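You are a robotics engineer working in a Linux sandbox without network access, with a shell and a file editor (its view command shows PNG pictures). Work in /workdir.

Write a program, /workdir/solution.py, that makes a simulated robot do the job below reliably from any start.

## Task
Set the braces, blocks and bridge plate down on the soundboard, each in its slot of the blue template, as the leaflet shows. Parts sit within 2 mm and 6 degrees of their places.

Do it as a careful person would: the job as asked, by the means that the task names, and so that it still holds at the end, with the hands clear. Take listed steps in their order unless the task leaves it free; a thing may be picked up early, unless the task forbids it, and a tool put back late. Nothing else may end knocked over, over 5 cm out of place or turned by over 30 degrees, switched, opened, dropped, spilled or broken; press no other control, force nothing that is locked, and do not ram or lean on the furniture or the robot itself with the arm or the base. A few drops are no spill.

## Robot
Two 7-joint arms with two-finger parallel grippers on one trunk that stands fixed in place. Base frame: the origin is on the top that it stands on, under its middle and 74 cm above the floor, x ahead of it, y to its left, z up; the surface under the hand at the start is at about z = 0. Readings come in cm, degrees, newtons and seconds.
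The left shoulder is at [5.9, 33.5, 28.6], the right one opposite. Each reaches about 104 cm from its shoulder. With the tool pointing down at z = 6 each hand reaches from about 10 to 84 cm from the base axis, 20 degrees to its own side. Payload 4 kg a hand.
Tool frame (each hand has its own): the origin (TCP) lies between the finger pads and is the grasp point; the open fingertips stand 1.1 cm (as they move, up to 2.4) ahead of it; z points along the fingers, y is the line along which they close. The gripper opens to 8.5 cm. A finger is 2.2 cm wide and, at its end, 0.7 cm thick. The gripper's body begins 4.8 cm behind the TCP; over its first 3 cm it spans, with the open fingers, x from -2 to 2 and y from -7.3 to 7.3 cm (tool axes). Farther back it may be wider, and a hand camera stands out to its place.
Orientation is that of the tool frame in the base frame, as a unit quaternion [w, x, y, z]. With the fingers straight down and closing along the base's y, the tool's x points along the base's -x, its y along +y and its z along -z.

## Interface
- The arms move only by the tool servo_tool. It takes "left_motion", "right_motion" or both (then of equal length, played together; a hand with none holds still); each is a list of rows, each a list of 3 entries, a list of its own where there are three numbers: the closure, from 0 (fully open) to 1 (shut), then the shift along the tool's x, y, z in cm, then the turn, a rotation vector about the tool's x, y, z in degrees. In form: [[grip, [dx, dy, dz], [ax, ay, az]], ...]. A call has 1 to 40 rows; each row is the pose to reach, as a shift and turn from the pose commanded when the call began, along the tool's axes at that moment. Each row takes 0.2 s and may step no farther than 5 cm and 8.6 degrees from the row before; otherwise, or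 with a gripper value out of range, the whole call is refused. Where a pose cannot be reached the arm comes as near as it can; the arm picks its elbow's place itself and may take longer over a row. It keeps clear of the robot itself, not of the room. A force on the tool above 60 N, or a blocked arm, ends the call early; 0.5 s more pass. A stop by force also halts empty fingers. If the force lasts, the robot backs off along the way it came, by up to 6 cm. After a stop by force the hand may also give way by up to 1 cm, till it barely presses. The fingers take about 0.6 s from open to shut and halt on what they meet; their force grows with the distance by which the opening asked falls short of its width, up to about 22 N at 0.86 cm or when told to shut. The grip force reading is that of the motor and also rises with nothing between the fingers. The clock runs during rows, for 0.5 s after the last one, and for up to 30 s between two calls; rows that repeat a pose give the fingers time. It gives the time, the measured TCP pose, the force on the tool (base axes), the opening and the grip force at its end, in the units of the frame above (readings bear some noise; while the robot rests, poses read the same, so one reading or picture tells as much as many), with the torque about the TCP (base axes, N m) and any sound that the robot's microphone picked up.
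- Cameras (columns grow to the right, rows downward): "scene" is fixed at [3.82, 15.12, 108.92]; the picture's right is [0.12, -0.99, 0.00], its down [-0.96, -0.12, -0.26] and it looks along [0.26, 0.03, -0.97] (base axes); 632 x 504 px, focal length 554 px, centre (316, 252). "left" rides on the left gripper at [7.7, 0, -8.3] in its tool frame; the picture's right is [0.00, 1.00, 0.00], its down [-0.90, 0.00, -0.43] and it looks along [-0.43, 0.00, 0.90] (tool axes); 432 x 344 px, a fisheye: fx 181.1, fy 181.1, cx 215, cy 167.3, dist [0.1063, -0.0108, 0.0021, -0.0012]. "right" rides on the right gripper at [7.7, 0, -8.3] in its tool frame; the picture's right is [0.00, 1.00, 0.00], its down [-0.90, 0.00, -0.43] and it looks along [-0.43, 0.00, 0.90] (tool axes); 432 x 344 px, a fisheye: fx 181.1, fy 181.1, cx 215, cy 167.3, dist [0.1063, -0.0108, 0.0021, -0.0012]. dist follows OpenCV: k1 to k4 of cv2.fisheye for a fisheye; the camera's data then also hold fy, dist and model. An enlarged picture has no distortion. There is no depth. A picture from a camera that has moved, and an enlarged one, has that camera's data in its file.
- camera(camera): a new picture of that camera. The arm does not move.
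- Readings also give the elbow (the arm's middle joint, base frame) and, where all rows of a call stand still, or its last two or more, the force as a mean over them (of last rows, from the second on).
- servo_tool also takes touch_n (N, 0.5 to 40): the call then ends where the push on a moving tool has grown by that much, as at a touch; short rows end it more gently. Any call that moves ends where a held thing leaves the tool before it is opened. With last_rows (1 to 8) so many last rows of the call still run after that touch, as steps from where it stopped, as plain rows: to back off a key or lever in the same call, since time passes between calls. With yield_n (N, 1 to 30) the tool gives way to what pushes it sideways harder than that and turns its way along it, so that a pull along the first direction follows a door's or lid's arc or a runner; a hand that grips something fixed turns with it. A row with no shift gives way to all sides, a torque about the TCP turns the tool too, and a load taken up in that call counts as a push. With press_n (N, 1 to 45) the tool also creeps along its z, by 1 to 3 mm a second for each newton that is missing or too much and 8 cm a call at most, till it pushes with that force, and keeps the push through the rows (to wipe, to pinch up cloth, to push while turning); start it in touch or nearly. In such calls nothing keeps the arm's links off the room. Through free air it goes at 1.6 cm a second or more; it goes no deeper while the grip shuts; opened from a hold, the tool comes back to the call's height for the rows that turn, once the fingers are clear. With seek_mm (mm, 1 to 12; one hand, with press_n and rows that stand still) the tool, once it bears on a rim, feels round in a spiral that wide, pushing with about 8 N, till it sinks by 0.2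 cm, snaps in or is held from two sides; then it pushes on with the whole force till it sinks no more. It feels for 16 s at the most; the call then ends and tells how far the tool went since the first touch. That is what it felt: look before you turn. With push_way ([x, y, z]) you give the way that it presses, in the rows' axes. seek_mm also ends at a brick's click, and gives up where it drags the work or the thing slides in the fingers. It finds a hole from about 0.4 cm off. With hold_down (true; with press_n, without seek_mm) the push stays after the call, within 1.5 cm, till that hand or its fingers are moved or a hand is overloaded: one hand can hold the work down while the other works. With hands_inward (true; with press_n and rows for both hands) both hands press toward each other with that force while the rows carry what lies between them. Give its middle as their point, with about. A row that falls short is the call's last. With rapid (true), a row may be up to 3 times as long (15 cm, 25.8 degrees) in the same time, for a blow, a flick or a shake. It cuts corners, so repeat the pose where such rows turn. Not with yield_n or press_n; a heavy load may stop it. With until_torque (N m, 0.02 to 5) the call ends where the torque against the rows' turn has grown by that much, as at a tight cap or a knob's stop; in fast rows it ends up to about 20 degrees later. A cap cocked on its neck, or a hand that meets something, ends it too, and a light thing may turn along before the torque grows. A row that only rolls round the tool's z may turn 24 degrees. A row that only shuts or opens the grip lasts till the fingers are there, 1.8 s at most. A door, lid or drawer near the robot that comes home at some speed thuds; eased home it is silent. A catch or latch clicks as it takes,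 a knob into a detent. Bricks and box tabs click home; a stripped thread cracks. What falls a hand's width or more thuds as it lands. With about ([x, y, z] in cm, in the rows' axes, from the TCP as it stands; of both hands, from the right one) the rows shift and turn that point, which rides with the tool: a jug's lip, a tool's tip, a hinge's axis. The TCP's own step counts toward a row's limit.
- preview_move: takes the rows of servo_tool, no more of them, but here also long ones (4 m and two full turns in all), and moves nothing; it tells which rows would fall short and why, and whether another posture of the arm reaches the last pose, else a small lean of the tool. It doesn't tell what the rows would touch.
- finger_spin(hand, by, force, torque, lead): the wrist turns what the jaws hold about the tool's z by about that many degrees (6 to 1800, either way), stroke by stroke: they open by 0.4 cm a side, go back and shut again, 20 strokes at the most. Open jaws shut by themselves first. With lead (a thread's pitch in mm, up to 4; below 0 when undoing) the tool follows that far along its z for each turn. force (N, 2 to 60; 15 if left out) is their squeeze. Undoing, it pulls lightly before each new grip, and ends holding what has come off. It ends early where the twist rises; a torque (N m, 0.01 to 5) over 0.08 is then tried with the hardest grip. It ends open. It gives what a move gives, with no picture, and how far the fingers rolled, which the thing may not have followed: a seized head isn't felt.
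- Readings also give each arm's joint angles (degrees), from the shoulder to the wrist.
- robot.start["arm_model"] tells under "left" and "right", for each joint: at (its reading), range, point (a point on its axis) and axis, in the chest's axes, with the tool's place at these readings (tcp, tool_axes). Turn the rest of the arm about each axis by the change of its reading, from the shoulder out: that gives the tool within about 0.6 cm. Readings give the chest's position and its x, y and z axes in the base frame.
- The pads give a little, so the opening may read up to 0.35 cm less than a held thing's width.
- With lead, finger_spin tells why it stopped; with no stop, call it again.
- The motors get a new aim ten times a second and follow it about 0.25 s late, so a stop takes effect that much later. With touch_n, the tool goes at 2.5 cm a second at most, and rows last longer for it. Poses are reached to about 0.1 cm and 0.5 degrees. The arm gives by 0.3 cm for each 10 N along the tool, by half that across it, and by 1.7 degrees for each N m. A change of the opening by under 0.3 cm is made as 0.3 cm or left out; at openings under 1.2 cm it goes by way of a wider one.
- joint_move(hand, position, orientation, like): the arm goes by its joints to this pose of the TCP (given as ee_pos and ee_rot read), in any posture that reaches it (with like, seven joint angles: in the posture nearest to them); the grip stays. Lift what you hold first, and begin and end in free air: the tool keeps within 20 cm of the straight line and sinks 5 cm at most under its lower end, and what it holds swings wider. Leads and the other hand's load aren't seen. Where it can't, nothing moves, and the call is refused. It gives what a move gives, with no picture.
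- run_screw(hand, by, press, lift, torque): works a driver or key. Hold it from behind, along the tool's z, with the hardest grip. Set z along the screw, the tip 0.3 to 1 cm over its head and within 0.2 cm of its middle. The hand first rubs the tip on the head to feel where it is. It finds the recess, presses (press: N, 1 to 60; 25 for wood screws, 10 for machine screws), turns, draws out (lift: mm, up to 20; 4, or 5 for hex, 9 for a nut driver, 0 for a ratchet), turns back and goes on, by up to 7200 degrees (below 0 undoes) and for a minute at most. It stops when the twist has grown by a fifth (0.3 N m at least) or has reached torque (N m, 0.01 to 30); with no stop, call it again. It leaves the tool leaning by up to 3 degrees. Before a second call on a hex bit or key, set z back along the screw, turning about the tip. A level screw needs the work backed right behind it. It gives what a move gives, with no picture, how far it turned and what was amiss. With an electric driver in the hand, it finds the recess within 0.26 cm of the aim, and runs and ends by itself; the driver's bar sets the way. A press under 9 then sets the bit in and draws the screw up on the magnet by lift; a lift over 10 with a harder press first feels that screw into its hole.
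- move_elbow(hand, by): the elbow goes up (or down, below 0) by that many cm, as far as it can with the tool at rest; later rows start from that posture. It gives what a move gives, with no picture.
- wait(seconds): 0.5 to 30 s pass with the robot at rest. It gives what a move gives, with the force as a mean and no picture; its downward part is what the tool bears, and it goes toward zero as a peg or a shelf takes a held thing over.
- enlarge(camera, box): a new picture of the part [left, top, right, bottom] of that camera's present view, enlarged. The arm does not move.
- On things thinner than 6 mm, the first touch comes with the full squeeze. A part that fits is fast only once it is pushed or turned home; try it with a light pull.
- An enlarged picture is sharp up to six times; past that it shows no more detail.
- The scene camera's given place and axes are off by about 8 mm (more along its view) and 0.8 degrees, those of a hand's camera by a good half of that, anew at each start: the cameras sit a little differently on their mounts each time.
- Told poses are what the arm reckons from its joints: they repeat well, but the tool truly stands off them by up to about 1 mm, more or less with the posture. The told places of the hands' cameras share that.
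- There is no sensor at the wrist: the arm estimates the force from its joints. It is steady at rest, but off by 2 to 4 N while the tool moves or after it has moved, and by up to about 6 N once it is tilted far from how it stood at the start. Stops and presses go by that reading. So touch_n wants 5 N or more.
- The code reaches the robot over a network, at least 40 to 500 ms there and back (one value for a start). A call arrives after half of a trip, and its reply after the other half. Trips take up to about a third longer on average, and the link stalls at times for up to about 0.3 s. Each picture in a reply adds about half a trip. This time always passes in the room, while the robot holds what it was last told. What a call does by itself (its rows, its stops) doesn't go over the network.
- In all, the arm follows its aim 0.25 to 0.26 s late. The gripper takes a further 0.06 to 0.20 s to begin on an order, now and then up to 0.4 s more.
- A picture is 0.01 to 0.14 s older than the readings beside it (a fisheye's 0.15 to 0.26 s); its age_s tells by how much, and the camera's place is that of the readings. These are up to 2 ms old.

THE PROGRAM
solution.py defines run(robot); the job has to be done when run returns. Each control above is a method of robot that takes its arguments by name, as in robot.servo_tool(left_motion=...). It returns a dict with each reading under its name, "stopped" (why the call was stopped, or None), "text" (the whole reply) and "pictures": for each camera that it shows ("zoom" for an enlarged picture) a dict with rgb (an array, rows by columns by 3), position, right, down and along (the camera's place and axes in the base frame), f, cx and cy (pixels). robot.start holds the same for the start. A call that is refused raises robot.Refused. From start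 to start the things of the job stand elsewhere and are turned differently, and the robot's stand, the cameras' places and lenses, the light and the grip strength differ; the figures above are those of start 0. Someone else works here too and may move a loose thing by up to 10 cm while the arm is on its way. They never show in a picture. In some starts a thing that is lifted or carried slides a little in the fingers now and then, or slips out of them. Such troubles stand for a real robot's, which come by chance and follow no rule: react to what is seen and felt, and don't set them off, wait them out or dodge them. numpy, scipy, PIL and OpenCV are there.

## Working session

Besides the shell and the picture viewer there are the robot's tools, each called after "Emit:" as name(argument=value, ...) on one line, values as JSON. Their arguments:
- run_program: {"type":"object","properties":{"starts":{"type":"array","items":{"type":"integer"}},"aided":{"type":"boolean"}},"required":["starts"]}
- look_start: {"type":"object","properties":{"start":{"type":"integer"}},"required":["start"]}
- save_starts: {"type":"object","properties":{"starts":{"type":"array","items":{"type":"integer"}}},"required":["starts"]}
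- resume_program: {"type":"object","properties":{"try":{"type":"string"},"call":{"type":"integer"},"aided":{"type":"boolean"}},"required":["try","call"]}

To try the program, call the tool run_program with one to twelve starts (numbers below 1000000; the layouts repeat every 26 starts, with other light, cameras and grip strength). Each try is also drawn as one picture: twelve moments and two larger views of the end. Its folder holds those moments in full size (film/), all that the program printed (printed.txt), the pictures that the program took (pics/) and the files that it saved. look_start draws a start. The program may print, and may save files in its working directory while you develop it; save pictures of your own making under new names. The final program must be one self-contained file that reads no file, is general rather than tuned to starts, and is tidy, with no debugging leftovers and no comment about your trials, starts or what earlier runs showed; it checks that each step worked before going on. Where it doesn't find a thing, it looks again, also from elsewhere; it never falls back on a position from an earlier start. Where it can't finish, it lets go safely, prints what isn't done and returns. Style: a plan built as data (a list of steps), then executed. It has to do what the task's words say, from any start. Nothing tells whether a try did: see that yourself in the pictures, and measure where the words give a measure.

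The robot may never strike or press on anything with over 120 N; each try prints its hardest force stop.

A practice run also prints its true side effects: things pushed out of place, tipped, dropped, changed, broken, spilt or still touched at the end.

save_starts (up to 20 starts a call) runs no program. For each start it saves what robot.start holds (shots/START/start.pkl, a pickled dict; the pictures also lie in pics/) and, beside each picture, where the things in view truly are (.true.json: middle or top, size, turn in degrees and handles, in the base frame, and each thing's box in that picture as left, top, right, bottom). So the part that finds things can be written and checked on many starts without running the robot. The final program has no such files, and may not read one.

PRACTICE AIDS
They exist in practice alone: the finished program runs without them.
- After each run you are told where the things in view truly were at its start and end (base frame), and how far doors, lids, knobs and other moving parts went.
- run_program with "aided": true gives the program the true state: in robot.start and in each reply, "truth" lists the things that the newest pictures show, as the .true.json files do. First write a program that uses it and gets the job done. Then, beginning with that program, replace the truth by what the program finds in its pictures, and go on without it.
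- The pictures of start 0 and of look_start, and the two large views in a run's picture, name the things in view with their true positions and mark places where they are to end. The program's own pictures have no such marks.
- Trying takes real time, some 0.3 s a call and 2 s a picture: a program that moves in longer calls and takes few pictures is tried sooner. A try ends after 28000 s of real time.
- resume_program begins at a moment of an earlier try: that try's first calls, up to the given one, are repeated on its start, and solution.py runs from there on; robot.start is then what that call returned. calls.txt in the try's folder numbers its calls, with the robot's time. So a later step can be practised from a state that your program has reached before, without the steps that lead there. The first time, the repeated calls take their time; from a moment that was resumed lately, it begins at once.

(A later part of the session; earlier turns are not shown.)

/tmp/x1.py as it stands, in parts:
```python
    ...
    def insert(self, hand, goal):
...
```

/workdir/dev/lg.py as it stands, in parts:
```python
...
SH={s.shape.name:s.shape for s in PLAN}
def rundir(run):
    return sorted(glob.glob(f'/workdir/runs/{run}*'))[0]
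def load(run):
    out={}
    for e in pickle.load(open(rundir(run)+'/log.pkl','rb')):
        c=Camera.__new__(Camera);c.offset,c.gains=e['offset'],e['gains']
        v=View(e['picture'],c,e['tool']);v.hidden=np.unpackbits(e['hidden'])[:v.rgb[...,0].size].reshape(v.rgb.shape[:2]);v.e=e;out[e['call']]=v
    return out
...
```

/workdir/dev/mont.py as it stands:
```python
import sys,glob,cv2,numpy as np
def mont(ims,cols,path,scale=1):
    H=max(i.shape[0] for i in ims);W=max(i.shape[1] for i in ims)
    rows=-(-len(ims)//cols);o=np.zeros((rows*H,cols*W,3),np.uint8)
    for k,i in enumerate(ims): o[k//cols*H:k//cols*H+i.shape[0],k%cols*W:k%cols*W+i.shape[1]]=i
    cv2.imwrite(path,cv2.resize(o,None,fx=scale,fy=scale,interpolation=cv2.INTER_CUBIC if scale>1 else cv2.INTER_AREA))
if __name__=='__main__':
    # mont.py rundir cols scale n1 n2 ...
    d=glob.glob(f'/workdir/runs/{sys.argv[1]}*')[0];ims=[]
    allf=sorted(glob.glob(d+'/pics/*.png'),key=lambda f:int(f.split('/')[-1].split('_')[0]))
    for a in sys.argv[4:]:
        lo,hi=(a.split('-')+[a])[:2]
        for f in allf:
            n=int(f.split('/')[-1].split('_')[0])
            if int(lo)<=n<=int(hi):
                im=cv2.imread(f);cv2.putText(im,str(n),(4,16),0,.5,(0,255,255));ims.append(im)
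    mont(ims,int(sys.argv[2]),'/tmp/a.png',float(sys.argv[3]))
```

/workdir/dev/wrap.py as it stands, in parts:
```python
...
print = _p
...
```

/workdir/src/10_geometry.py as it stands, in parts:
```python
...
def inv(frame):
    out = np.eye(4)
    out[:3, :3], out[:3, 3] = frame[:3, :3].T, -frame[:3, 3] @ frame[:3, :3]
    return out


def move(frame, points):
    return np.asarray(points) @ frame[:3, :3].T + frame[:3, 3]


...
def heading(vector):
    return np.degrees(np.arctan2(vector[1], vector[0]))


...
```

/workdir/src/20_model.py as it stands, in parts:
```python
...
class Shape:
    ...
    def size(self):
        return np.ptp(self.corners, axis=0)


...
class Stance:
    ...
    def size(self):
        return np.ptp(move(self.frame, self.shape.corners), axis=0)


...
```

```bash
cd /workdir; cat src/90_job*; cat dev/wrap.py
```

```text
# ---------------------------------------------------------------- the job

VIEW_HEIGHT = 1.6  # of a held part over the template while both are measured: clear of the seated braces
JOINT_EDGES = (1.5, 0.75, SLOT_DEPTH)  # heights over its seat at which the slim brace could catch on an edge


def circling(start, radius, sinking=0):
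    """Poses on a level spiral that widens and narrows again, while it sinks by that much."""
    return [shifted(start, move(flat(0, 0, -sinking * share, 1440 * share), (radius * np.sin(np.pi * share), 0, 0)))
            for share in np.linspace(0, 1, 37)]


class Job(Worker):
    def take(self, hand, part, grasp):
        """Measures the part twice more on the way down, grips it and lifts it."""
        for height in (2.5, 0):
            self.confirm(self.look(hand, around(part.corners, 4)), part)
            reach = plan_reach(self.room, hand, part, grasp.tool, grasp.width)
            if reach is None:
                raise Trouble(f"there is no room for the fingers at the {part.shape.name}")
            if abs(reach.opening - hand.asked) > 0.1:
                hand.set_opening(reach.opening)
            hand.over(reach.tool)
            if not hand.slide(raised(reach.tool, height), touch_n=7):
                raise self.lost(part, f"the fingers met something at the {part.shape.name}")
        hand.settle(reach.tool)
        if not hand.grip(grasp.width):
            hand.release(reach.opening)
            if part.shape is PLATE:
                self.room.rests = []
            raise self.lost(part, f"the fingers missed the {part.shape.name}")
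        self.room.loose.remove(part)
        miss = (inv(part.frame @ grasp.tool) @ hand.tool)[:3, 3]
        hand.load, hand.held = part, inv(grasp.holding @ pose(miss * (1, 0, 1)))
        hand.rise()

    def carry(self, hand, reach):
        if not self.travel(hand, reach.angles, reach.hover):
            raise Trouble(f"there is no free way for the {hand.load.shape.name}")

    def set_down(self, hand, reach):
        """Leaves the held part on the table."""
        self.carry(hand, reach)
        hand.slide(raised(reach.tool, 1.8))
        hand.slide(raised(reach.tool, -0.6), stride=0.25, touch_n=5)
        hand.release(reach.opening)
        self.room.loose.append(reach.part)
        hand.rise()

    def showing_places(self, hand, seat):
        """Poses beside the seat at which the held part's end would show against the blue, the best first."""
        shape, lens = hand.load.shape, local(hand.held, LENS)
        end = shape.corners[np.sign(lens[0]) * shape.corners[:, 0] > 0]
        end = np.vstack([end + (np.sign(lens[0]) * out, 0, 0) for out in (0, 0.3, 0.6)])

        def flaws(frame):
            eye, spots = move(frame, lens), move(frame, end)
            behind = eye + (spots - eye) * (eye[2] / (eye[2] - spots[:, 2:]))
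            return 10 * (1 - on_blue(behind).mean()) + np.linalg.norm(frame[:2, 3] - seat[:2, 3]) / 2

        frames = [raised(seat, VIEW_HEIGHT - seat[2, 3]) @ pose((x, side * (y + shape.size[1]), 0))
                  for x in (0, 1.5, -1.5) for y in (0.6, 1.2, 2) for side in (1, -1)]
        for frame in sorted(frames, key=flaws):
            tool = self.room.template @ frame @ inv(hand.held)
            angles = hand.chain.follow(tool, hand.angles)
            if angles is not None and hand.chain.slack(angles) > 1:
                spheres = hand.chain.body(angles, hand.riding)[0]
                if self.room.gap_to_furniture(spheres) > -0.3 and self.room.gap_to_things(spheres) > 0:
                    yield tool

    def line_up(self, hand, seat):
        """Measures the held part and the template in one view. Returns the tool's pose that seats the part."""
        room, shape = self.room, hand.load.shape
        for tool in itertools.islice(self.showing_places(hand, seat), 3):
            hand.over(tool)
            hand.slide(tool)
            view = self.look(hand, around(move(tool @ hand.held, shape.corners[:4]), 4 if shape.pale else 5.5))
            held = Part(standing(shape), hand.tool @ hand.held)
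            template = fit_template(view, room.template, [part.corners for part in room.parts + [held]])
            if template is not None:
                higher = template[2, 3] - TEMPLATE_TOP
                frame = fit_held(view, raised(held.frame, higher), shape)
                if frame is not None:
                    hand.held = inv(hand.tool) @ raised(frame, -higher)
                    return template @ seat @ inv(frame) @ hand.tool
        raise Trouble(f"the {shape.name} does not show in the hand")

    def insert(self, hand, goal):
        """Lowers the held part and feels for the slot. Returns whether it sank in."""
        def sunk():
            return hand.tool[2, 3] - goal[2, 3] < 0.15

        joint = JOINT_EDGES if hand.load.shape is SLIM_BRACE else ()
        hand.over(goal)
        hand.settle(raised(goal, 1.8 if joint else 0.8))
        for edge in joint:
            hand.play(circling(raised(goal, edge + 0.1), radius=0.12, sinking=0.3))
        hand.slide(raised(goal, -0.3), stride=0.25, touch_n=5)
        if not sunk():
            hand.slide(goal, stride=0.1, touch_n=7)
        for _ in range(2):
            if not sunk():
                hand.play([hand.aim], press_n=6, seek_mm=2, push_way=(-hand.tool[2, :3]).tolist())
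                hand.aim = hand.tool
        return sunk()

    def seat(self, hand, step, reach):
        """Sets the held part into its slot and lets go. One that slips out right over the slot may well fall in."""
        seat = inv(self.room.template) @ reach.part.frame
        for _ in range(3):
            goal = self.line_up(hand, seat)
            with contextlib.suppress(Slip):
                if not self.insert(hand, goal):
                    hand.slide(raised(goal, VIEW_HEIGHT + SLOT_DEPTH))
                    continue
            hand.release(reach.opening)
            self.room.seated[step] = Part(standing(step.shape), self.room.template @ step.seat)
            hand.rise()
            return
        raise Trouble(f"the {step.shape.name} does not go into its slot")

    def verdicts(self, step, side):
        """Whether each end of a part shows in its seat, as seen from one side; None for an end that does not show."""
        room, part = self.room, self.room.seated[step]
        hand = self.face(part.middle, side_offsets(part, [side]))
        length, verdicts = step.shape.size[0], []
        for x in ([0] if length < 11 else [-length / 4, length / 4]) if hand else []:
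            view = self.look(hand, around(move(part.frame, (x, 0, 0)), 7))
            template = fit_template(view, room.template, [each.corners for each in room.parts])
            others = [each.corners for each in room.parts if each is not part]
            verdicts.append(None if template is None else shows_seated(view, template, step, others))
        return verdicts

    def sits(self, step):
        """Looks at a part from one side, and from the other if it is flat or in doubt."""
        verdicts = self.verdicts(step, 1)
        if step.shape is PLATE or not verdicts or not all(verdicts):
            verdicts += self.verdicts(step, -1)
        return verdicts.count(False) <= (step.shape is not PLATE and verdicts.count(True) > 1)

    def rub_in(self, hand, reach):
        """Presses a fingertip on the plate and circles, so that it slides into its slot."""
        hand.set_opening(0)
        if self.travel(hand, reach.angles, reach.hover):
            hand.slide(raised(reach.tool, 1.5))
            hand.slide(raised(reach.tool, -0.5), stride=0.25, touch_n=5)
            hand.play(circling(hand.aim, radius=0.3), press_n=6, push_way=(-hand.tool[2, :3]).tolist())
            hand.rise()

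    def check(self, hand, step, reach):
        """Makes sure that a part sits in its slot; one that does not counts as loose again."""
        if self.sits(step):
            return
        if step.shape is PLATE:
            self.rub_in(hand, reach)
            if self.sits(step):
                return
        part = self.room.seated.pop(step)
        self.examine(part.middle, [])
        if step.shape.size[0] in self.missing():
            self.room.loose.append(part)
        raise Trouble(f"the {step.shape.name} does not sit in its slot")

    def candidates(self, step):
        """The loose parts that a step could use, the nearest to its slot first."""
        room, seat = self.room, self.room.template @ step.seat
        while True:
            parts = [part for part in room.loose if part.shape.size[0] == step.shape.size[0]]
            fitting = [part for part in parts if not step.shape.notch_z or part.facing_known and part.shape is step.shape]
            unknown = [part for part in parts if not part.facing_known]
            if fitting or not any(map(is_ready, unknown)):
                return sorted(fitting or unknown, key=lambda part: np.linalg.norm(part.middle - seat[:3, 3]))
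            self.find_notch(next(filter(is_ready, unknown)))

    def transfers(self, step):
        """Yields ways to get on with a step: its part goes to the seat or to a better place, or a neighbour yields."""
        room, seat, parts = self.room, self.room.template @ step.seat, self.candidates(step)
        for part in parts:
            yield from itertools.islice(plan_setting(room, self.hands_for(part.middle), part, seat), 4)
        for part in parts[:2]:
            yield from itertools.islice(plan_staging(room, self.hands_for(part.middle), part, seat), 6)
        for part in parts[:1]:
            near = [other for other in room.loose if other is not part and gap_of(part, other) < 7]
            for other in sorted(near, key=lambda other: gap_of(part, other))[:3]:
                yield from itertools.islice(plan_clearing(room, self.hands_for(other.middle), other, part), 3)

    def advance(self, step, tried):
        """Makes one transfer toward a step."""
        for transfer in self.transfers(step):
            hand = transfer.hand
            if tried[hand, transfer.grasp] > 1 or not transfer.is_free(self.room):
                continue
            hand.set_opening(transfer.pick.opening)
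            if self.travel(hand, transfer.pick.angles, transfer.pick.hover):
                tried[hand, transfer.grasp] += 1
                self.take(hand, transfer.pick.part, transfer.grasp)
                if not transfer.to_slot:
                    self.set_down(hand, transfer.put)
                    return
                self.carry(hand, transfer.put)
                self.seat(hand, step, transfer.put)
                self.check(hand, step, transfer.put)
                return
        raise Trouble(f"there is no way to take the {step.shape.name}")

    def put_away(self, hand):
        """Sets the held part down at a free place, else where it came from, else right below."""
        room, part = self.room, hand.load
        places = list(itertools.islice(free_places(room, part.shape.size, hand.tool[:3, 3]), 400)) + [part.foot]
        for reach in itertools.islice(plan_puts(room, hand, part, inv(hand.held), hand.span, places), 12):
            if room.route(hand, hand.angles, reach.angles, hand.riding):
                self.set_down(hand, reach)
                return
        hand.slide(raised(hand.aim, -hand.aim[2, 3]), touch_n=5)
        hand.release(hand.span + 1)
        self.hints.append(hand.tool[:3, 3])
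        hand.rise()

    def recover(self):
        """Gets both hands up, and empty."""
        for hand in self.hands:
            hand.rise()
            if hand.load is not None:
                self.put_away(hand)

    def persist(self, action, attempts):
        """Repeats an action till it reports that it is done, recovering from troubles. Returns whether it did."""
        for _ in range(attempts):
            try:
                self.recover()
                if action():
                    return True
            except Trouble as trouble:
                print(f"Trouble: {trouble}.")
                self.suspect = trouble.near
        return False

    def get_bearings(self):
        """Calibrates the cameras and looks for all the parts. Returns whether a hand can be used."""
        for turned, hand in itertools.product((0, 45), self.hands[::-1]):
            if hand not in self.able:
                self.calibrate(hand, turned)
        if self.able:
            self.search(lambda: not self.missing())
        return bool(self.able)

    def do(self, step):
        """Carries out a step of the plan. Returns whether its part sits in the slot."""
        def attempt():
            if step not in self.room.seated and self.search(lambda: step.shape.size[0] not in self.missing()):
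                self.advance(step, tried)
            return step in self.room.seated

        tried = Counter()
        return self.persist(attempt, 12)

    def withdraw(self):
        for hand in self.hands:
            self.park(hand)
        return True


def run(robot):
    try:
        job = Job(robot)
    except Trouble as trouble:
        print(f"Nothing is done: {trouble}.")
        return
    if job.persist(job.get_bearings, 3):
        for step in PLAN:
            if not job.do(step):
                break
    job.persist(job.withdraw, 4)
    undone = [step.shape.name for step in PLAN if step not in job.room.seated]
    print("Not done: " + ", ".join(undone) if undone else "All parts sit in their slots.")


# ======== development wrapper
import pickle, time, traceback, os
np.set_printoptions(precision=2, suppress=True, linewidth=220)
LOG = []; T0 = time.time(); NCALL = [0]
def _wrap(cls, name, after=None, before=None):
    old = getattr(cls, name) if not isinstance(cls, dict) else cls[name]
    def new(*a, **k):
        if before: before(*a, **k)
        r = old(*a, **k)
        if after: after(r, *a, **k)
        return r
    if isinstance(cls, dict): cls[name] = new
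    else: setattr(cls, name, new)
_print = print
def _p(*a): _print('[%d %.0fs]' % (NCALL[0], time.time() - T0), *a, flush=True)
print = _p
def _d(f): return '%s %.1f' % (f[:3, 3], heading(f[:2, 0]))
def _pd(p): return '%s%s %s' % (p.shape.name, '' if p.stance.standing else ' FALLEN%d' % stances_of(p.shape).index(p.stance), _d(p.foot))
def _e(a, b):
    e = inv(a) @ b
    return '%s mm %s deg' % (np.round(e[:3, 3] * 10, 1), np.round(turn_of(e), 2))
def _pack(p): return (p.shape.name, p.frame, stances_of(p.shape).index(p.stance), p.foot, p.facing_known)
class _Robot:
    def __init__(self, r): self.r, self.start, self.Refused, self.last = r, r.start, r.Refused, r.start
    def __getattr__(self, n):
        def f(**k):
            NCALL[0] += 1
            try:
                self.last = out = getattr(self.r, n)(**k)
            except self.Refused as e:
                NCALL[0] -= 1
                _p('REFUSED', n, e, k.get('hand'), np.array(k.get('like', 0)), 'from', np.array(self.last[k.get('hand', 'left') + '_joint angles']))
                raise
            if out.get('stopped') or 'seek_mm' in k: _p('   ', n, {a: b for a, b in k.items() if 'motion' not in a and a not in ('like', 'orientation', 'push_way', 'position')}, 'STOP', str(out.get('stopped'))[:90])
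            return out
        return f
def _look(v, self, hand, points):
    v.call = NCALL[0]
    LOG.append(dict(call=NCALL[0], hand=hand.name, picture=v.picture, tool=hand.tool, opening=hand.opening, hidden=np.packbits(v.hidden), offset=hand.camera.offset, gains=hand.camera.gains,
                    template=self.room.template, load=hand.load and hand.load.shape.name, held=hand.held, truth=hand.robot.last.get('truth'), rests=self.room.rests, angles=hand.angles,
                    loose=[_pack(p) for p in self.room.loose], seated=[PLAN.index(s) for s in self.room.seated]))
_wrap(Worker, 'look', _look)
_wrap(Worker, 'calibrate', lambda r, s, h, t: _p('calibrated', h.name, h in s.able, h.camera.offset[:3, 3], turn_of(h.camera.offset), _d(s.room.template), len(s.room.loose)))
_wrap(Worker, 'find_notch', lambda r, s, p: _p('notch', [_pd(q) for q in s.room.loose if q.facing_known]))
_wrap(Worker, 'examine', lambda r, s, spot, e: _p('   examined', spot[:2], len(s.room.loose), [float(k) for k in s.missing()]))
_wrap(Worker, 'discover', lambda r, s, p, d: r and SNAPS and _p('   discovered', _pd(r), '%.2f' % p.match(r)))
_B = [None]
_wrap(Worker, 'confirm', lambda r, s, v, p: _p('   again', _e(_B[0], p.foot)), lambda s, v, p: _B.__setitem__(0, p.foot))
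_wrap(Job, 'take', lambda r, s, h, p, g: _p('   took w=%.2f' % h.opening), lambda s, h, p, g: _p('take', _pd(p), h.name, 'cost %.1f' % g.cost, 'lean', np.round(np.degrees(np.arcsin((p.stance.frame @ g.tool)[:2, 2]))), 'x %.1f' % g.tool[0, 3], 'open %.1f' % h.asked))
_wrap(Job, 'set_down', None, lambda s, h, r: _p('set down', _pd(r.part)))
_wrap(Job, 'verdicts', lambda r, *a: _p('   seated?', r))
def _snap(job, step):
    room = job.room
    SNAPS[NCALL[0]] = dict(step=PLAN.index(step), template=room.template, rests=room.rests, bare=room.bare.copy(), able=[h.name for h in job.able],
        loose=[_pack(p) for p in room.loose], seated=[PLAN.index(s) for s in room.seated],
        hands={h.name: (h.camera.offset, h.asked, h.aim) for h in job.hands})
    _p('STEP', PLAN.index(step), step.shape.name, len(room.loose))
SNAPS = {}
_wrap(Job, 'do', None, _snap)
_wrap(globals(), 'fit_held', lambda r, v, f, *a: _p('   held', None if r is None else _e(f, r)))
_wrap(globals(), 'fit_template', lambda r, v, f, *a: _p('   template', None if r is None else _e(f, r)))
_wrap(Job, 'insert', lambda r, s, h, g: _p('   insert', r, _e(g, h.tool), 'dz %.1f' % (10 * (h.tool[2, 3] - g[2, 3])), h.force))
_wrap(Trouble, '__init__', lambda r, s, why, near=None: near is not None and _p('   near', near))
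_run = run
RESUME = None
def _restore(job, sn):
    room = job.room; SH = {s.shape.name: s.shape for s in PLAN}
    for h in job.hands:
        h.camera.offset, h.asked, h.aim = sn['hands'][h.name]
    room.template, room.rests, room.bare = sn['template'], sn['rests'], sn['bare']
    room.walls = Walls([h.overview for h in job.hands], room.template)
    job.able = [h for h in job.hands if h.name in sn['able']]
    room.loose = [Part(stances_of(SH[n])[k], foot, known) for n, f, k, foot, known in sn['loose']]
    room.seated = {PLAN[k]: Part(standing(PLAN[k].shape), room.template @ PLAN[k].seat) for k in sn['seated']}
def _resumed(robot):
    d, call = RESUME
    first, snaps = pickle.load(open(d + '/snaps.pkl', 'rb')); sn = snaps[call]; now = robot.start
    robot.start = first; job = Job(robot); NCALL[0] = call
    for h in job.hands: h.read(now)
    _restore(job, sn)
    return job, sn['step']
def _rest(job, k):
    for step in PLAN[k:]: job.do(step)
    job.persist(job.withdraw, 4)
def run(robot):
    robot = _Robot(robot)
    import signal
    def _alarm(*a): raise SystemError('WATCHDOG')
    signal.signal(signal.SIGALRM, _alarm); signal.alarm(1100)
    try:
        _rest(*_resumed(robot)) if RESUME else _run(robot)
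    finally:
        pickle.dump(LOG, open('log.pkl', 'wb')); pickle.dump((robot.start, SNAPS), open('snaps.pkl', 'wb')); _p('end')
        _print('\n'.join([' '] * 1500))
```

View /workdir/start0/pics/000_scene.png

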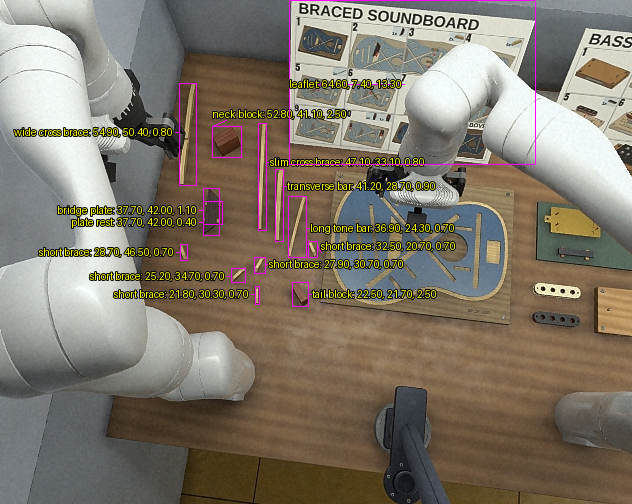

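```bash
cd /workdir; cat dev/s.sh dev/l.sh dev/ins.py dev/lg.py dev/offline.py; cat /tmp/x1.py; ls runs; ls runs/017_start2 | head -20; nproc
```

```text
# short log: dev/s.sh RUN [from] [to] [width]
awk -v a=${2:-0} -v b=${3:-99999} '{c=substr($1,2)+0} c>=a&&c<=b' /workdir/runs/$1/printed.txt | grep -v "again \[\|took\|the force on the tool changed\|template \[\|^ *$\|held \[\|insert True\|examined\|calibrated.*True\|\] take\|STEP\|seated? \[np.True_\]\|seated? \[np.True_, np.True_\]\|   near\|notch \[" | sed 's/servo_tool//; s/STOP stopped in row//; s/; the commanded pose.*//; s/np\.//g; s/{.press_n.*hand)/SEEK/' | cut -c1-${4:-125}
# long log: dev/l.sh RUN from to [width]
awk -v a=$2 -v b=$3 '{c=substr($1,2)+0} c>=a&&c<=b' /workdir/runs/$1/printed.txt | grep -v "^ *$\|template \[" | sed 's/servo_tool//; s/STOP stopped in row//; s/; the commanded pose.*//; s/np\.//g; s/: the force on the tool changed.*//' | cut -c1-${4:-130}
import re,sys,glob
for d in sys.argv[1:]:
  for f in sorted(glob.glob(f'/workdir/runs/{d}*/printed.txt')):
    out=[];cur=''
    for l in open(f):
        if m:=re.search(r'take (\w+) (\w+).*lean \[ *(\S+)',l): out.append(cur);cur=f'{m[1][:2]}{m[2][:1]}/{float(m[3]):.0f}'
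        if m:=re.search(r'held \[ *(\S+) +(\S+) +(\S+) *\] mm \[ *(\S+) +(\S+) +(\S+?) *\]',l): cur+=f' x{float(m[1]):.1f}'+(f't{float(m[5]):.0f}' if abs(float(m[5]))>.5 else '')
        if m:=re.search(r"touch_n': 5.*row (\d+)",l): cur+=f' r{m[1]}'
        if 'seek_mm' in l: cur+='S'
        if m:=re.search(r'dz (\S+)',l): cur+=f' z{m[1]}'
    print(f.split('/')[-2],' | '.join(o[:46] for o in out+[cur] if ' ' in o))
import pickle,sys,glob
sys.path.insert(0,'/workdir');sys.path.insert(0,'/workdir/dev')
exec(''.join(open(f).read() for f in sorted(glob.glob('/workdir/src/[0-9]*.py'))))
from mont import mont
np.set_printoptions(precision=2,suppress=True,linewidth=220)
SH={s.shape.name:s.shape for s in PLAN}
def rundir(run):
    return sorted(glob.glob(f'/workdir/runs/{run}*'))[0]
def load(run):
    out={}
    for e in pickle.load(open(rundir(run)+'/log.pkl','rb')):
        c=Camera.__new__(Camera);c.offset,c.gains=e['offset'],e['gains']
        v=View(e['picture'],c,e['tool']);v.hidden=np.unpackbits(e['hidden'])[:v.rgb[...,0].size].reshape(v.rgb.shape[:2]);v.e=e;out[e['call']]=v
    return out
def img(v,mask=True):
    im=v.rgb.clip(0,255).astype(np.uint8)[...,::-1].copy()
    if mask: im[(grown(v.hidden,1)-v.hidden)>0]=(255,0,255)
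    cv2.putText(im,str(v.e['call']),(4,16),0,.5,(0,255,255));return im
def draw(im,v,corners,col=(0,255,0)):
    cv2.polylines(im,[(v.outline(corners).clip(-9999,9999)*8).astype(np.int32)],True,col,1,cv2.LINE_AA,3)
def dots(im,px,col=(0,0,255)):
    for p in px: cv2.circle(im,tuple((p*8).astype(int).tolist()),8,col,-1,cv2.LINE_AA,3)
if __name__=='__main__' and sys.argv[0].endswith('lg.py'):
    V=load(sys.argv[1]);ims=[]
    for a in sys.argv[4:]:
        lo,hi=(a.split('-')+[a])[:2]
        for k,v in V.items():
            if int(lo)<=k<=int(hi):
                im=img(v);ims.append(im)
                if v.e['load']: draw(im,v,move(v.tool@v.e['held'],SH[v.e['load']].corners))
                for n,f,*_ in v.e["loose"]:
                    if local(v.eye,f[:3,3])[2]>5: draw(im,v,move(f,SH[n].corners),(255,255,0))
    mont(ims,int(sys.argv[2]),'/tmp/a.png',float(sys.argv[3]))
import pickle,sys,time,glob
sys.path.insert(0,'/workdir');sys.path.insert(0,'/workdir/dev')
exec(''.join(open(f).read() for f in sorted(glob.glob('/workdir/src/[0-9]*.py'))))
np.set_printoptions(precision=1,suppress=True,linewidth=220)
TR=pickle.load(open('/workdir/dev/truth.pkl','rb'))
SH={s.shape.name:s.shape for s in PLAN}
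class R: pass
def part_of(t):
    sh=SH[t['name']];return Part(standing(sh),flat(*t['centre'][:2],.8*(sh is PLATE),t['yaw']+(90 if sh in(TAIL_BLOCK,NECK_BLOCK,PLATE) and t['size'][0]<t['size'][1] else 0)),True)
def make(s):
    r=R();r.start=pickle.load(open(f'/workdir/shots/{s}/start.pkl','rb'))
    j=Job(r)
    for h in j.hands: h.angles=PARKING.copy();j.able.append(h)
    T=j.room.template
    c={2:(20.7,23.85),4:(35.7,28.85)}.get(s,(35.74,-1.23) if T[1,3]>-6 else (35.74,-11.23))
    j.room.template=flat(*c,1.85,-90);j.room.walls=Walls([h.overview for h in j.hands],j.room.template)
    j.room.loose=[part_of(t) for t in TR[s] if t['name'] in SH]
    j.room.rests=[shifted(p.frame,(0,0,-.8)) for p in j.room.loose if p.shape is PLATE]
    u=local(j.room.template,TABLE_GRID)
    j.room.bare=(u[...,0]<5)&(u[...,1]>-45)&(TABLE_GRID[...,0]>-5)&(j.room.walls.gaps(np.c_[TABLE_GRID.reshape(-1,3),np.zeros(TABLE_GRID.size//3)]).reshape(u.shape[:2])>0.6)
    return j
def describe(g):
    z=g.tool[:3,2];return f'cost{g.cost:.1f} lean({np.degrees(np.arcsin(z[0])):.0f},{np.degrees(np.arcsin(z[1])):.0f}) x{g.tool[0,3]+2.4*z[0]:.1f} w{g.width:.1f}'
def snap(run,call):
    d=sorted(glob.glob(f'/workdir/runs/{run}*'))[0]
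    first,snaps=pickle.load(open(d+'/snaps.pkl','rb'));sn=snaps[max(c for c in snaps if c<=call)]
    r=R();r.start=first;job=Job(r);room=job.room
    for h in job.hands:
        h.camera.offset,h.asked,h.aim=sn['hands'][h.name][:3];h.angles=PARKING.copy()
    room.template,room.rests,room.bare=sn['template'],sn['rests'],sn['bare']
    room.walls=Walls([h.overview for h in job.hands],room.template)
    job.able=[h for h in job.hands if h.name in sn['able']]
    room.loose=[Part(stances_of(SH[n])[k],foot,known) for n,f,k,foot,known in sn['loose']]
    room.seated={PLAN[k]:Part(standing(PLAN[k].shape),room.template@PLAN[k].seat) for k in sn['seated']}
    return job,PLAN[sn['step']]

def _run(robot):
    job = Job(robot)
    job.calibrate(job.hands[0], 0)
    job.search(lambda: 23.8 not in job.missing() and len(job.room.loose) > 11)
    job.do(PLAN[7])
    def insert(self, hand, goal):
        hand.over(goal); hand.settle(raised(goal, 1.8))
        for z in (1.8, 1.4, 1.1, 0.8, 0.6, 0.45, 0.3, 0.15, 0):
            hand.slide(raised(goal, z))
            self.look(hand, around(move(goal @ hand.held, hand.load.shape.corners[:4]), 4))
            t = [(t['centre'], t['tilt'], t['foot_top_z']) for t in robot.last['truth'] if 'cross' in t['name']]
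            e = inv(raised(goal, z) @ hand.held) @ hand.tool @ hand.held
            _p('D', z, np.round(e[:3, 3] * 10, 1), np.round(turn_of(e), 2), hand.force, t)
        hand.settle(raised(goal, 2.6))
        return False
    Job.insert = insert
    try: job.advance(PLAN[8], Counter())
    except Trouble: pass
002_start1
004_start0
005_start0
006_start0
007_start0
008_start0
009_start3
010_start0
010_start2
010_start3
011_start0
012_start0
013_start0
014_start0
015_start0
015_start1
015_start3
015_start5
016_start0
016_start2
016_start3
016_start4
017_start15
017_start2
017_start6
017_start7
017_start8
017_start9
018_start7
018_start9
019_start7
calls.txt
film
film.png
log.pkl
pics
printed.txt
snaps.pkl
solution.py
2
```

```bash
cd /workdir; python3 dev/ins.py 016 017 018; cat /tmp/x2.py; grep -v "^ *$" runs/019_start7/printed.txt | tail -60 | cut -c1-150
```

```text
016_start0 brp/-0 x0.9 z-1.2 | shb/-12 x0.2 r5 z-1.4 | shb/0 x-0.7 z-1.2 | shb/12 x0.1 z-0.8 | shb/22 x-0.3 r5 z-0.2 | shb/22 x0.1 r5 z-0.4 | shb/-0 x-0.0 r5 z-0.1 | wic/-20 r10 | wic/-0 x-0.4 r5S z-1.7 | slc/-0 x-0.1 r9S z-1.4 | slc/0 x0.2 r9 z-1.4 | lot/0 x-0.5 r5 z-0.7 | sht/47 r10 | sht/12 x-0.3 z-2.0 | trb/0 x0.1 r5S z-0.3 | tab/22 x-0.5 r5 z-0.2 | neb/-0 x-0.9 r5 z0.0
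016_start2 brp/-22 x-0.5 r5 z-1.3 | shb/-0 x-0.2 r5 z-0.4 | shb/-32 x-0.4 r5 z-0.2 | shb/-42 x0.4 r5 z-0.0 | shb/12 x0.4 r5 z0.0 | shb/0 r10 | shb/-42 x-0.6 r5 z-0.5
016_start3 brp/-0 x0.5 r5 z-1.4 | shb/0 x-1.6 r5 z1.4 | shb/-0 x0.2 r5 z-0.4 | shb/0 x-0.6 r5 z-0.0 | shb/0 x-0.6 r5 z-0.1 | shb/42 x0.1 r5 z-0.1 | shb/-0 r9 | shb/0 x-1.0 r5 z-0.4 | wic/0 x0.7 r5 z0.4 | slc/-0 x-1.6 r8SS z1.4 | lot/-0 x0.3 r5 z0.3 | sht/32 x-0.3 r5 z-0.2 | trb/0 x0.5 r5 z0.2 | tab/-12 x0.0 r5 z-0.1 | neb/12 x0.3 r5 z-0.0
016_start4 brp/-0 x1.3 z-1.9 | shb/0 x-0.1 r5 z0.2 | shb/-0 x-0.2 r5 z-0.1 | shb/-0 x0.5 r5 z0.1 | shb/0 x-0.9 r5 z-0.2 | shb/12 x-0.6 r5 z0.7 | shb/-12 x0.4 r5 z0.5 | wic/-0 x-0.5 r5 z0.5 | slc/-0 x-1.1 r6SS z0.2 | lot/0 x0.2 r5 z0.1 | sht/32 x-0.4 r5 z-0.4 | trb/-12 x0.9 r5 z0.5 | tab/0 x0.8 r5 z-0.3 | neb/0 x0.4 r5 z-0.1
017_start15 brp/-0 x1.0 z-1.4 | shb/22 x0.4 r5 z-0.1 | shb/42 x0.5 r5 z0.1 | shb/-0 x0.1 r5 z-0.4 | shb/-0 x-0.1 r5 z-0.1 | shb/-52 x0.5 r5 z-0.5 | shb/32 x0.6 r5 z-0.1 | wic/0 r10 | wic/0 x0.7 r4S z0.8 | slc/0 x0.1 r3SS z2.4 x0.3t2 r3SS z1.4 | slc/0 r10 | slc/-0 x-1.3 r3 z0.0 | lot/-0 x-0.8 r5 z1.2 | sht/0 x-0.2 r5S z-0.9 | trb/0 x0.5 r5 z0.3 | tab/-0 x-0.6 r5 z-0.1 | neb/-22 x-0.4 r3SS z2.2 x0.6 r3S z1.3
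017_start2 brp/-22 x-0.6 z-1.7 | shb/-0 x0.3 r4 z0.6 | shb/-32 x0.1 r5 z-0.2 | shb/-42 x-0.0 r5 z-0.2 | shb/12 x0.1 r5 z-0.0 | shb/-12 r10 | shb/-42 x0.3 r5 z-0.2 | shb/-0 r9 | shb/52 r10 | shb/-62 x0.2 r5 z0.7 | wic/-22 x-15.6t2 r5 z0.4 | wic/-22 r10 | wic/-22 x-5.8t3 r4 z0.4 | wic/-0 r10 | wic/-0 x2.2 r5 z1.2 | wic/-22 r10 | wic/-22 x-1.8t2 r4S z0.9 | wic/-22 r10 | wic/-32 x-14.9t2 r5 z1.5 | wic/-32 r10
017_start6 brp/-0 x0.7 r5 z-0.9 | shb/0 x-0.9 r5 z0.1 | shb/22 x0.1 r5 z-0.1 | shb/-22 x0.2 r5 z0.2 | shb/0 x-1.0 r5 z1.0 | shb/42 x-0.6 r5 z0.1 | shb/22 x0.2 r5 z-0.2 | wic/-0 x-0.2 r5 z0.4 | slc/-0 x-1.4t-2 r3S z-0.5 | lot/0 x0.1 r5 z-0.5 | sht/0 x-0.3 r5 z-0.0 | trb/-0 x-0.2 r4 z0.4 | tab/22 x-0.7 r4 z0.1 | tab/0 r8 | tab/0 x-0.2 r5 z-0.3 | neb/-22 x0.4 r5 z0.4
017_start7 brp/-0 x1.0 r5 z-1.0 | shb/-0 x1.1 z0.0 | shb/12 x-0.1 r5 z0.0 | shb/0 x-0.5 r5 z0.3 | shb/0 r9 | shb/-0 x0.4 r5 z-0.3 | shb/0 x-0.7 r5 z-0.2 | shb/0 x0.0 r5 z0.2 | wic/-0 x-1.3 r5 z0.2 | slc/-0 x-1.2t-2 r3SS z2.5 x2.4 r3SS z4.4 x1.2  | slc/0 x0.9 r3SS z4.7 x0.7 r3SS z10.3 x3.4 r3SS | slc/0 x0.7 r3SS z9.8 x1.6 r3SS z9.0 x2.4 r3SS  | slc/-0 x-0.4 r3SS z9.7 x12.9 r3SS z8.9 x4.0t-2 | slc/-0 x5.5 r3SS z9.4 x7.6t-2 r3SS z7.3 x3.6t- | slc/0 x0.3 r3SS z9.4 x3.3 r3SS z8.2 x-0.1 r3SS | slc/0 x0.5 r3SS z8.5 x2.8 r3SS z8.5 x-1.1 r3SS | slc/0 r9 | slc/0 r10 | slc/-0 r10
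017_start8 brp/-0 x1.1 r5 z-1.4 | shb/-0 x-0.0 r5 z-0.2 | shb/22 x0.2 r5 z0.0 | shb/-0 x0.1 r5 z0.0 | shb/12 x0.1 r5 z0.1 | shb/-0 r9 | shb/-0 x0.2 r5 z0.1 | shb/-0 r10 | shb/-0 x0.3 r5 z-0.1 | wic/-0 x-0.2 r5 z0.5 | slc/-0 x-0.1 r3 z0.1 | lot/12 x0.1 r5 z-0.1 | sht/0 r10 | sht/0 x-0.3 r5 z0.2 | trb/0 x0.2 r5 z0.3 | tab/0 x0.6 z-0.6 | neb/0 x0.5 r5 z-0.0
017_start9 brp/-0 x0.6 r5 z-0.5 | shb/-0 x0.5 z-0.6 | shb/22 x0.7 r5 z-0.3 | shb/0 x-0.3 r5 z-0.1 | shb/0 x-0.1 r5 z0.1 | shb/0 r9 | shb/-0 x0.3 r5 z0.1 | shb/32 r9 | shb/-0 x0.7 r5 z-0.1 | wic/-0 x-0.1 r5 z0.1 | slc/-0 x-0.8t-2 r3SS z3.8 x1.0 r3SS z2.8 x2.0  | slc/0 x0.5 r3SS z2.8 x0.7 r3SS z5.0 x1.9 r3 z1 | slc/0 r10 | slc/-0 x-0.7t-2 r3S z-0.7 | lot/12 x-0.5 r5 z-0.0 | sht/-0 x0.9 r5 z0.1 | trb/-0 x0.1 r5S z-0.5 | tab/12 x-0.6 r5 z-0.5 | neb/22 x-0.3 r5 z-0.6
018_start7 wic/-0 x-0.7 r5 z0.5 | slc/-0 x-1.1 x0.0 x-0.1t-2
018_start9 wic/-0 x-1.0t-2 r5S z-0.9 | slc/-0 x-0.9t-2 x2.2 x-0.2

def _run(robot):
    job = Job(robot); hand = job.hands[0]
    rng = np.random.default_rng(1)
    base = job.room.template @ flat(-1.6, 1.6, 8, 0) @ tool_turn(135)
    job.travel(hand, hand.chain.posture(base), base)
    def e(goal):
        d = inv(goal) @ hand.tool
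        return '%s%.2f' % (np.round(d[:3, 3] * 10, 1), turn_of(d)[2])
    for k in range(9):
        goal = shifted(base, np.r_[rng.uniform(-2, 2, 2), rng.uniform(-.5, .5)])
        hand.slide(goal); out = [e(goal)]
        if k < 3:
            for _ in range(3): hand.read(robot.wait(seconds=0.5)); out.append('w' + e(goal))
            hand.play([hand.aim]); out.append('p' + e(goal))
        else:
            for _ in range(4):
                hand.play([hand.aim @ between(np.eye(4), inv(hand.tool) @ goal, 1 if k < 6 else 0.6)]); hand.aim = goal; out.append('c' + e(goal))
            hand.read(robot.wait(seconds=1)); out.append('w' + e(goal))
        _p('E', *out)
    for r, n in ((0.06, 8), (0.12, 8)):
        out = []
        for a in np.linspace(0, 360, n + 1):
            g = goal @ pose(move(flat(0, 0, 0, a), (r, 0, 0))); hand.play([g]); out.append(str(np.round((inv(goal) @ hand.tool)[:2, 3] * 10, 1)))
        _p('E', r, *out)
    _p('E', robot.last['text'][:600])
[10 8s] E [ 0.4 -0.3  0.3]-0.18 w[ 0.5 -0.5  0.5]-0.18 w[ 0.5 -0.5  0.4]-0.18 w[ 0.5 -0.5  0.4]-0.18 p[ 0.5 -0.5  0.4]-0.18
[15 9s] E [ 0.   0.1 -0.2]-0.18 w[0.  0.2 0.1]-0.18 w[0.  0.2 0.1]-0.18 w[0.  0.2 0.1]-0.18 p[0.  0.2 0.1]-0.18
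[20 11s] E [-0.1 -0.3 -0.1]-0.18 w[-0.2 -0.3  0.2]-0.18 w[-0.2 -0.3  0.1]-0.18 w[-0.2 -0.3  0.1]-0.18 p[-0.2 -0.3  0.1]-0.18
[26 13s] E [ 0.2 -0.3 -0.4]-0.18 c[-0.1 -0.5 -0.2]0.33 c[-0.   1.   0.8]-0.18 c[-0.  -1.2 -0.2]-0.18 c[-0.3  0.7 -0.2]0.33 w[-0.2  0.8 -0.2]0.33
[32 14s] E [ 0.3  1.  -0.3]0.33 c[-0.3  0.5  0.2]-0.28 c[ 0.4 -0.3 -0.1]0.33 c[-0.4  0.5  0.3]-0.28 c[-0.3 -1.2  0. ]0.18 w[-0.3 -1.   0.3]0.18
[38 16s] E [ 0.4 -0.5  0.7]0.18 c[-0.7  0.1 -1. ]0.18 c[ 0.5 -0.7  0.1]-0.39 c[-0.5  0.6  0.1]0.23 c[ 0.8 -0.   0. ]0.18 w[0.6 0.1 0. ]0.18
[44 18s] E [-0.2  0.1  0.5]0.18 c[ 0.  -0.3 -0.9]-0.28 c[ 0.3 -0.4  0.1]0.08 c[ 0.4 -0.4 -0.1]-0.03 c[-0.7  0.3 -0.1]-0.03 w[-0.6  0.4 -0.1]-0.03
[50 19s] E [-0.1  0.9  0.4]-0.03 c[ 0.5 -0.3  0. ]-0.03 c[ 0.  -0.1  0.1]-0.03 c[ 0.1 -0.3 -0.3]-0.03 c[-0.8  0.5 -0.2]-0.03 w[-0.7  0.4 -0.3]-0.03
[56 21s] E [-0.5  0.1 -0.2]-0.03 c[-0.5  0.5  0.3]-0.03 c[ 0.5 -0.2  0. ]-0.03 c[ 0.3 -0.3  0.1]-0.03 c[-0.1 -0.2  0.1]-0.03 w[-0.  -0.3  0.1]-0.03
[65 23s] E 0.06 [-0.  -0.3] [0.6 0.6] [-0.2  1.4] [-0.9  0.5] [-0.9  0.5] [-0.9  0.5] [ 0.  -0.2] [-0.  -0.3] [-0.  -0.3]
[74 26s] E 0.12 [0.5 0.6] [0.4 0.5] [-0.5  1.1] [-0.4  1. ] [-1.1  0.1] [-1.7 -0.6] [-0.9 -1.1] [ 0.7 -0.9] [ 1.2 -0.3]
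[74 26s] E clock: 84.8
left_ee_pos: [39.58, -8.21, 9.87]
left_ee_rot: [-0.002, -0.383, 0.924, -0.001]
left_force: [1.3, -2.3, 1.6]
left_wrist_torque: [0.36, 0.15, -0.06]
left_gripper_width: 8.53
left_grasp_force: 0.0
left_joint angles: [49.3, 42.0, -2.0, 85.3, 1.2, 52.7, 83.5]
left_elbow: [24.78, 11.99, 59.91]
right_ee_pos: [35.05, -32.9, 60.78]
right_ee_rot: [-0.001, 0.953, 0.0, 0.302]
right_force: [0.1, 1.7, -0.4]
right_wrist_torque: [-0.04, -0.06, -0.11]
right_gripper_width: 8.53
right_grasp_force: 0.0
right_joint angles: [0.8, -20.1, 0.5, 75.1, 0.2, 89.9, -0.2]
right_elbow: [-8.49, -33.71, 68.12]
lef
[74 26s] end
```

```bash
cd /workdir; cat > /tmp/t_held.py <<'E'
import sys;sys.path.insert(0,'/workdir/dev')
from lg import *
for run in ['016_start0','016_start3','016_start4','017_start15','017_start2','017_start6','017_start7','017_start8','017_start9']:
    out=[];last=None
    for e in pickle.load(open(rundir(run)+'/log.pkl','rb')):
        if e['load'] and last!=e['load']:
            f=e['tool']@e['held'];sh=SH[e['load']];c=move(f,(0,0,sh.size[2]/2))
            ts=[t for t in e['truth'] or [] if t['name']==e['load']]
            if ts:
                t=min(ts,key=lambda t:np.linalg.norm(t['centre']-c))
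                d=(t['centre']-c)@f[:3,:3]
                out.append('%s %.0f,%.0f,%.0f t%s'%(e['load'][:2],*(d*10),t.get('tilt')))
        last=e['load']
    print(run,' | '.join(out))
print(t)
E
timeout 300 python3 /tmp/t_held.py
```

```text
016_start0 br 1,0,0 t0 | sh 0,-0,0 t0 | sh -0,-0,-0 t1 | sh 1,0,0 t1 | sh 0,0,-1 t0 | sh 0,0,0 t1 | sh 0,0,-0 t1 | wi -0,-0,-0 t0 | sl -0,-0,0 t0 | sl -0,-0,-0 t0 | lo 0,0,0 t1 | sh -0,1,1 t0 | tr 0,-0,-0 t0 | ta 1,-0,0 t0 | ne -0,-0,0 t0
016_start3 br 1,0,0 t0 | sh -1,0,-1 t1 | sh 1,-0,0 t1 | sh -1,-0,0 t2 | sh -0,-0,0 t0 | sh 1,-0,-0 t0 | sh -2,-0,0 t0 | wi 1,0,-0 t0 | sl -0,-0,-2 t0 | lo 0,-0,-0 t0 | sh 1,0,0 t0 | tr 1,0,-0 t1 | ta -0,-1,0 t0 | ne -0,-1,0 t0
016_start4 br 2,0,-0 t0 | sh -1,-1,-0 t1 | sh 0,1,-0 t0 | sh 1,1,0 t1 | sh -1,-1,-0 t0 | sh -1,0,-1 t1 | sh 1,-0,-0 t0 | wi 1,1,-0 t0 | sl -0,-0,-0 t1 | lo -1,-0,1 t1 | sh 0,-0,1 t1 | tr 1,1,-1 t1 | ta -1,-1,0 t0 | ne -1,0,-1 t0
017_start15 br 0,0,-0 t0 | sh 0,0,0 t2 | sh 1,0,-0 t0 | sh 0,0,0 t1 | sh 0,0,-0 t1 | sh -0,0,0 t0 | sh 1,0,-1 t1 | wi -0,0,-1 t1 | sl 0,0,0 t0 | sl -0,-1,-0 t0 | lo -0,-0,-1 t0 | sh 1,-0,0 t0 | tr 1,-0,0 t0 | ta -0,-0,0 t0 | ne -0,-0,-2 t2
017_start2 br -1,0,-0 t0 | sh 1,1,0 t1 | sh 1,0,-0 t0 | sh -0,-0,0 t0 | sh 0,-1,-0 t1 | sh -0,-0,1 t1 | sh 0,0,-0 t0 | wi 2,0,1 t6 | wi 0,0,1 t6 | wi 10,0,-1 t7 | wi 1,0,-1 t6 | wi 1,1,0 t6
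017_start6 br 1,0,-0 t0 | sh -1,1,-0 t1 | sh 0,-0,-0 t0 | sh -1,-0,-0 t1 | sh -1,-1,-0 t1 | sh -0,-1,-0 t0 | sh 0,-1,-0 t1 | wi 0,0,-0 t1 | sl -0,0,-0 t1 | lo -1,0,1 t0 | sh -0,-1,1 t0 | tr -1,-0,0 t0 | ta 0,-0,0 t0 | ta -0,-0,0 t0 | ne -1,0,-0 t0
017_start7 br 2,-0,-0 t1 | sh 1,-0,-0 t0 | sh 1,0,0 t1 | sh -1,-0,0 t1 | sh 0,1,-0 t1 | sh -1,0,0 t1 | sh -0,-0,0 t1 | wi -1,0,-0 t0 | sl -1,0,-0 t0 | sl -0,0,-1 t0 | sl -0,-0,-0 t0 | sl -0,-0,-0 t0 | sl -1,-0,0 t0 | sl -0,-1,-1 t0 | sl -1,-0,-0 t0
017_start8 br 1,-1,-0 t0 | sh 1,0,0 t1 | sh 0,1,-0 t0 | sh 1,-0,-0 t0 | sh 1,0,0 t2 | sh 0,1,-0 t1 | sh 0,0,-0 t1 | wi 0,0,-0 t0 | sl -0,-0,-0 t1 | lo 1,-0,0 t1 | sh -1,-0,1 t1 | tr -0,-0,0 t0 | ta -1,0,0 t0 | ne -1,-1,-0 t0
017_start9 br 2,0,-0 t0 | sh 0,-0,0 t2 | sh 2,1,0 t1 | sh -1,0,-0 t0 | sh -1,1,-0 t1 | sh -0,-0,0 t1 | sh 1,-0,0 t1 | wi 1,1,-0 t0 | sl 0,1,0 t0 | sl -0,1,0 t0 | sl -0,1,0 t0 | lo -1,0,1 t0 | sh -0,0,1 t1 | tr -1,0,0 t0 | ta -0,0,0 t0 | ne 1,-1,0 t0
{'name': 'neck block', 'centre': [35.7, -21.6, 6.0], 'size': [2.6, 4.6, 5.0], 'yaw': -90.0, 'tilt': 0, 'foot_top_z': [3.5, 8.5]}
```

```bash
cd /workdir; cat > /tmp/t_held.py <<'E'
import sys;sys.path.insert(0,'/workdir/dev')
from lg import *
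for run in ['017_start2']:
    for e in pickle.load(open(rundir(run)+'/log.pkl','rb')):
        if e['load'] and 'wide' in e['load']:
            f=e['tool']@e['held'];sh=SH[e['load']];c=move(f,(0,0,sh.size[2]/2))
            print(e['call'],e['hand'],c,heading(f[:2,0]),inv(e['held'])[:3,3],[(t['centre'],t['yaw'],t['tilt'],t['foot_top_z']) for t in e['truth'] if t['name']==e['load']])
E
timeout 300 python3 /tmp/t_held.py; grep -n "take wide" runs/017_start2/printed.txt | head
```

```text
466 left [20.07 26.59  4.23] -44.85786369534708 [0.26 0.   3.28] [([20.2, 26.5, 4.3], -44.0, 6, [2.3, 6.2])]
555 left [20.07 26.57  4.18] -44.74260881855349 [1.78 0.   3.25] [([20.1, 26.6, 4.3], -45.0, 6, [2.3, 6.3])]
559 left [20.5  27.01  4.17] -44.74260881855349 [1.78 0.   3.25] [([20.6, 27.0, 4.3], -45.0, 6, [2.3, 6.3])]
638 right [19.06 27.64  4.18] -45.13397835382014 [ 0.03 -0.    3.05] [([19.8, 26.9, 4.1], -45.0, 7, [1.9, 6.4])]
720 left [20.14 26.54  4.18] -44.642492954592186 [-1.28  0.    3.16] [([20.2, 26.5, 4.1], -44.0, 6, [2.1, 6.0])]
798 left [20.07 26.62  4.16] -44.826850327397736 [0.68 0.   3.24] [([20.2, 26.6, 4.2], -44.0, 6, [2.3, 6.1])]
117:[443 308s] take wide cross brace [24.59 62.03  0.  ] 0.2 left cost 2.2 lean [-22.   0.] x 0.3 open 1.9
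135:[501 340s] take wide cross brace [19.06 25.47  1.45] -44.9 left cost 2.2 lean [-22.   0.] x 0.3 open 2.3
145:[532 355s] take wide cross brace [ 9.59 51.71  0.  ] 30.4 left cost 3.0 lean [-22.   0.] x 1.8 open 2.3
163:[587 385s] take wide cross brace [19.06 25.47  1.45] -44.9 right cost 0.0 lean [-0.  0.] x 0.0 open 2.3
171:[616 402s] take wide cross brace [-6.79 12.48  0.  ] 59.9 right cost 0.0 lean [-0.  0.] x 0.0 open 2.3
187:[667 430s] take wide cross brace [19.06 25.47  1.45] -44.9 left cost 3.0 lean [-22.   0.] x 1.8 open 2.3
195:[697 446s] take wide cross brace [ 8.75 51.14  0.  ] 30.3 left cost 3.0 lean [-22.   0.] x -1.2 open 2.3
213:[746 474s] take wide cross brace [19.06 25.47  1.45] -44.9 left cost 3.0 lean [-22.   0.] x -1.2 open 2.3
221:[776 491s] take wide cross brace [ 8.72 51.04  0.  ] 30.5 left cost 3.2 lean [-32.   0.] x 0.7 open 2.3
237:[825 519s] take wide cross brace [19.06 25.47  1.45] -44.9 left cost 3.2 lean [-32.   0.] x 0.7 open 2.3
```

```bash
cd /workdir; sh dev/l.sh 017_start2 440 530; python3 dev/lg.py 017_start2 3 0.8 445-500
```

```text
[441 307s]    again [ 2.  -0.2  0. ] mm [0.   0.   0.07] deg
[441 307s] notch ['wide cross brace [24.59 62.03  0.  ] 0.2']
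[443 308s] take wide cross brace [24.59 62.03  0.  ] 0.2 left cost 2.2 lean [-22.   0.] x 0.3 open 1.9
[445 309s]    again [1.1 0.3 0. ] mm [0.   0.   0.18] deg
[449 311s]    again [ 0.5 -0.6  0. ] mm [ 0.    0.   -0.19] deg
[459 314s]    took w=0.93
[466 319s]    held [-15.6  -0.7   0.2] mm [0.   2.02 0.06] deg
[472 321s]      {'touch_n': 5}  5 (left hand)
[472 321s]    insert True [ 0.5 -1.  -0.2] mm [-0.31 -0.02 -0.24] deg dz 0.4 [-0.1 -0.4 -0.5]
[480 325s]    seated? [True_, False_]
[486 330s]    seated? [False_, False_]
[489 331s]    examined [19.06 25.47] 6 [23.8]
[489 331s] Trouble: the wide cross brace does not sit in its slot.
[495 335s]    again [ 1.  -0.7  0. ] mm [ 0.    0.   -0.09] deg
[495 335s] notch ['slim cross brace [-12.56  44.8    0.  ] -89.6']
[501 340s] take wide cross brace [19.06 25.47  1.45] -44.9 left cost 2.2 lean [-22.   0.] x 0.3 open 2.3
[503 341s]    again [0. 0. 0.] mm [0. 0. 0.] deg
[507 343s]    again [0. 0. 0.] mm [0. 0. 0.] deg
[517 346s]    took w=0.93
[517 346s] set down wide cross brace [ 8. 51.  0.] 30.0
[522 350s]      {'touch_n': 5}  10 (left hand)
[527 352s]    near [ 9.67 51.77  0.75]
[527 352s] Trouble: the wide cross brace is not where it was.
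[530 354s]    again [-1.  -0.1  0. ] mm [ 0.    0.   -0.03] deg
[530 354s] notch ['slim cross brace [-12.56  44.8    0.  ] -89.6', 'wide cross brace [ 9.59 51.71  0.  ] 30.4']
```

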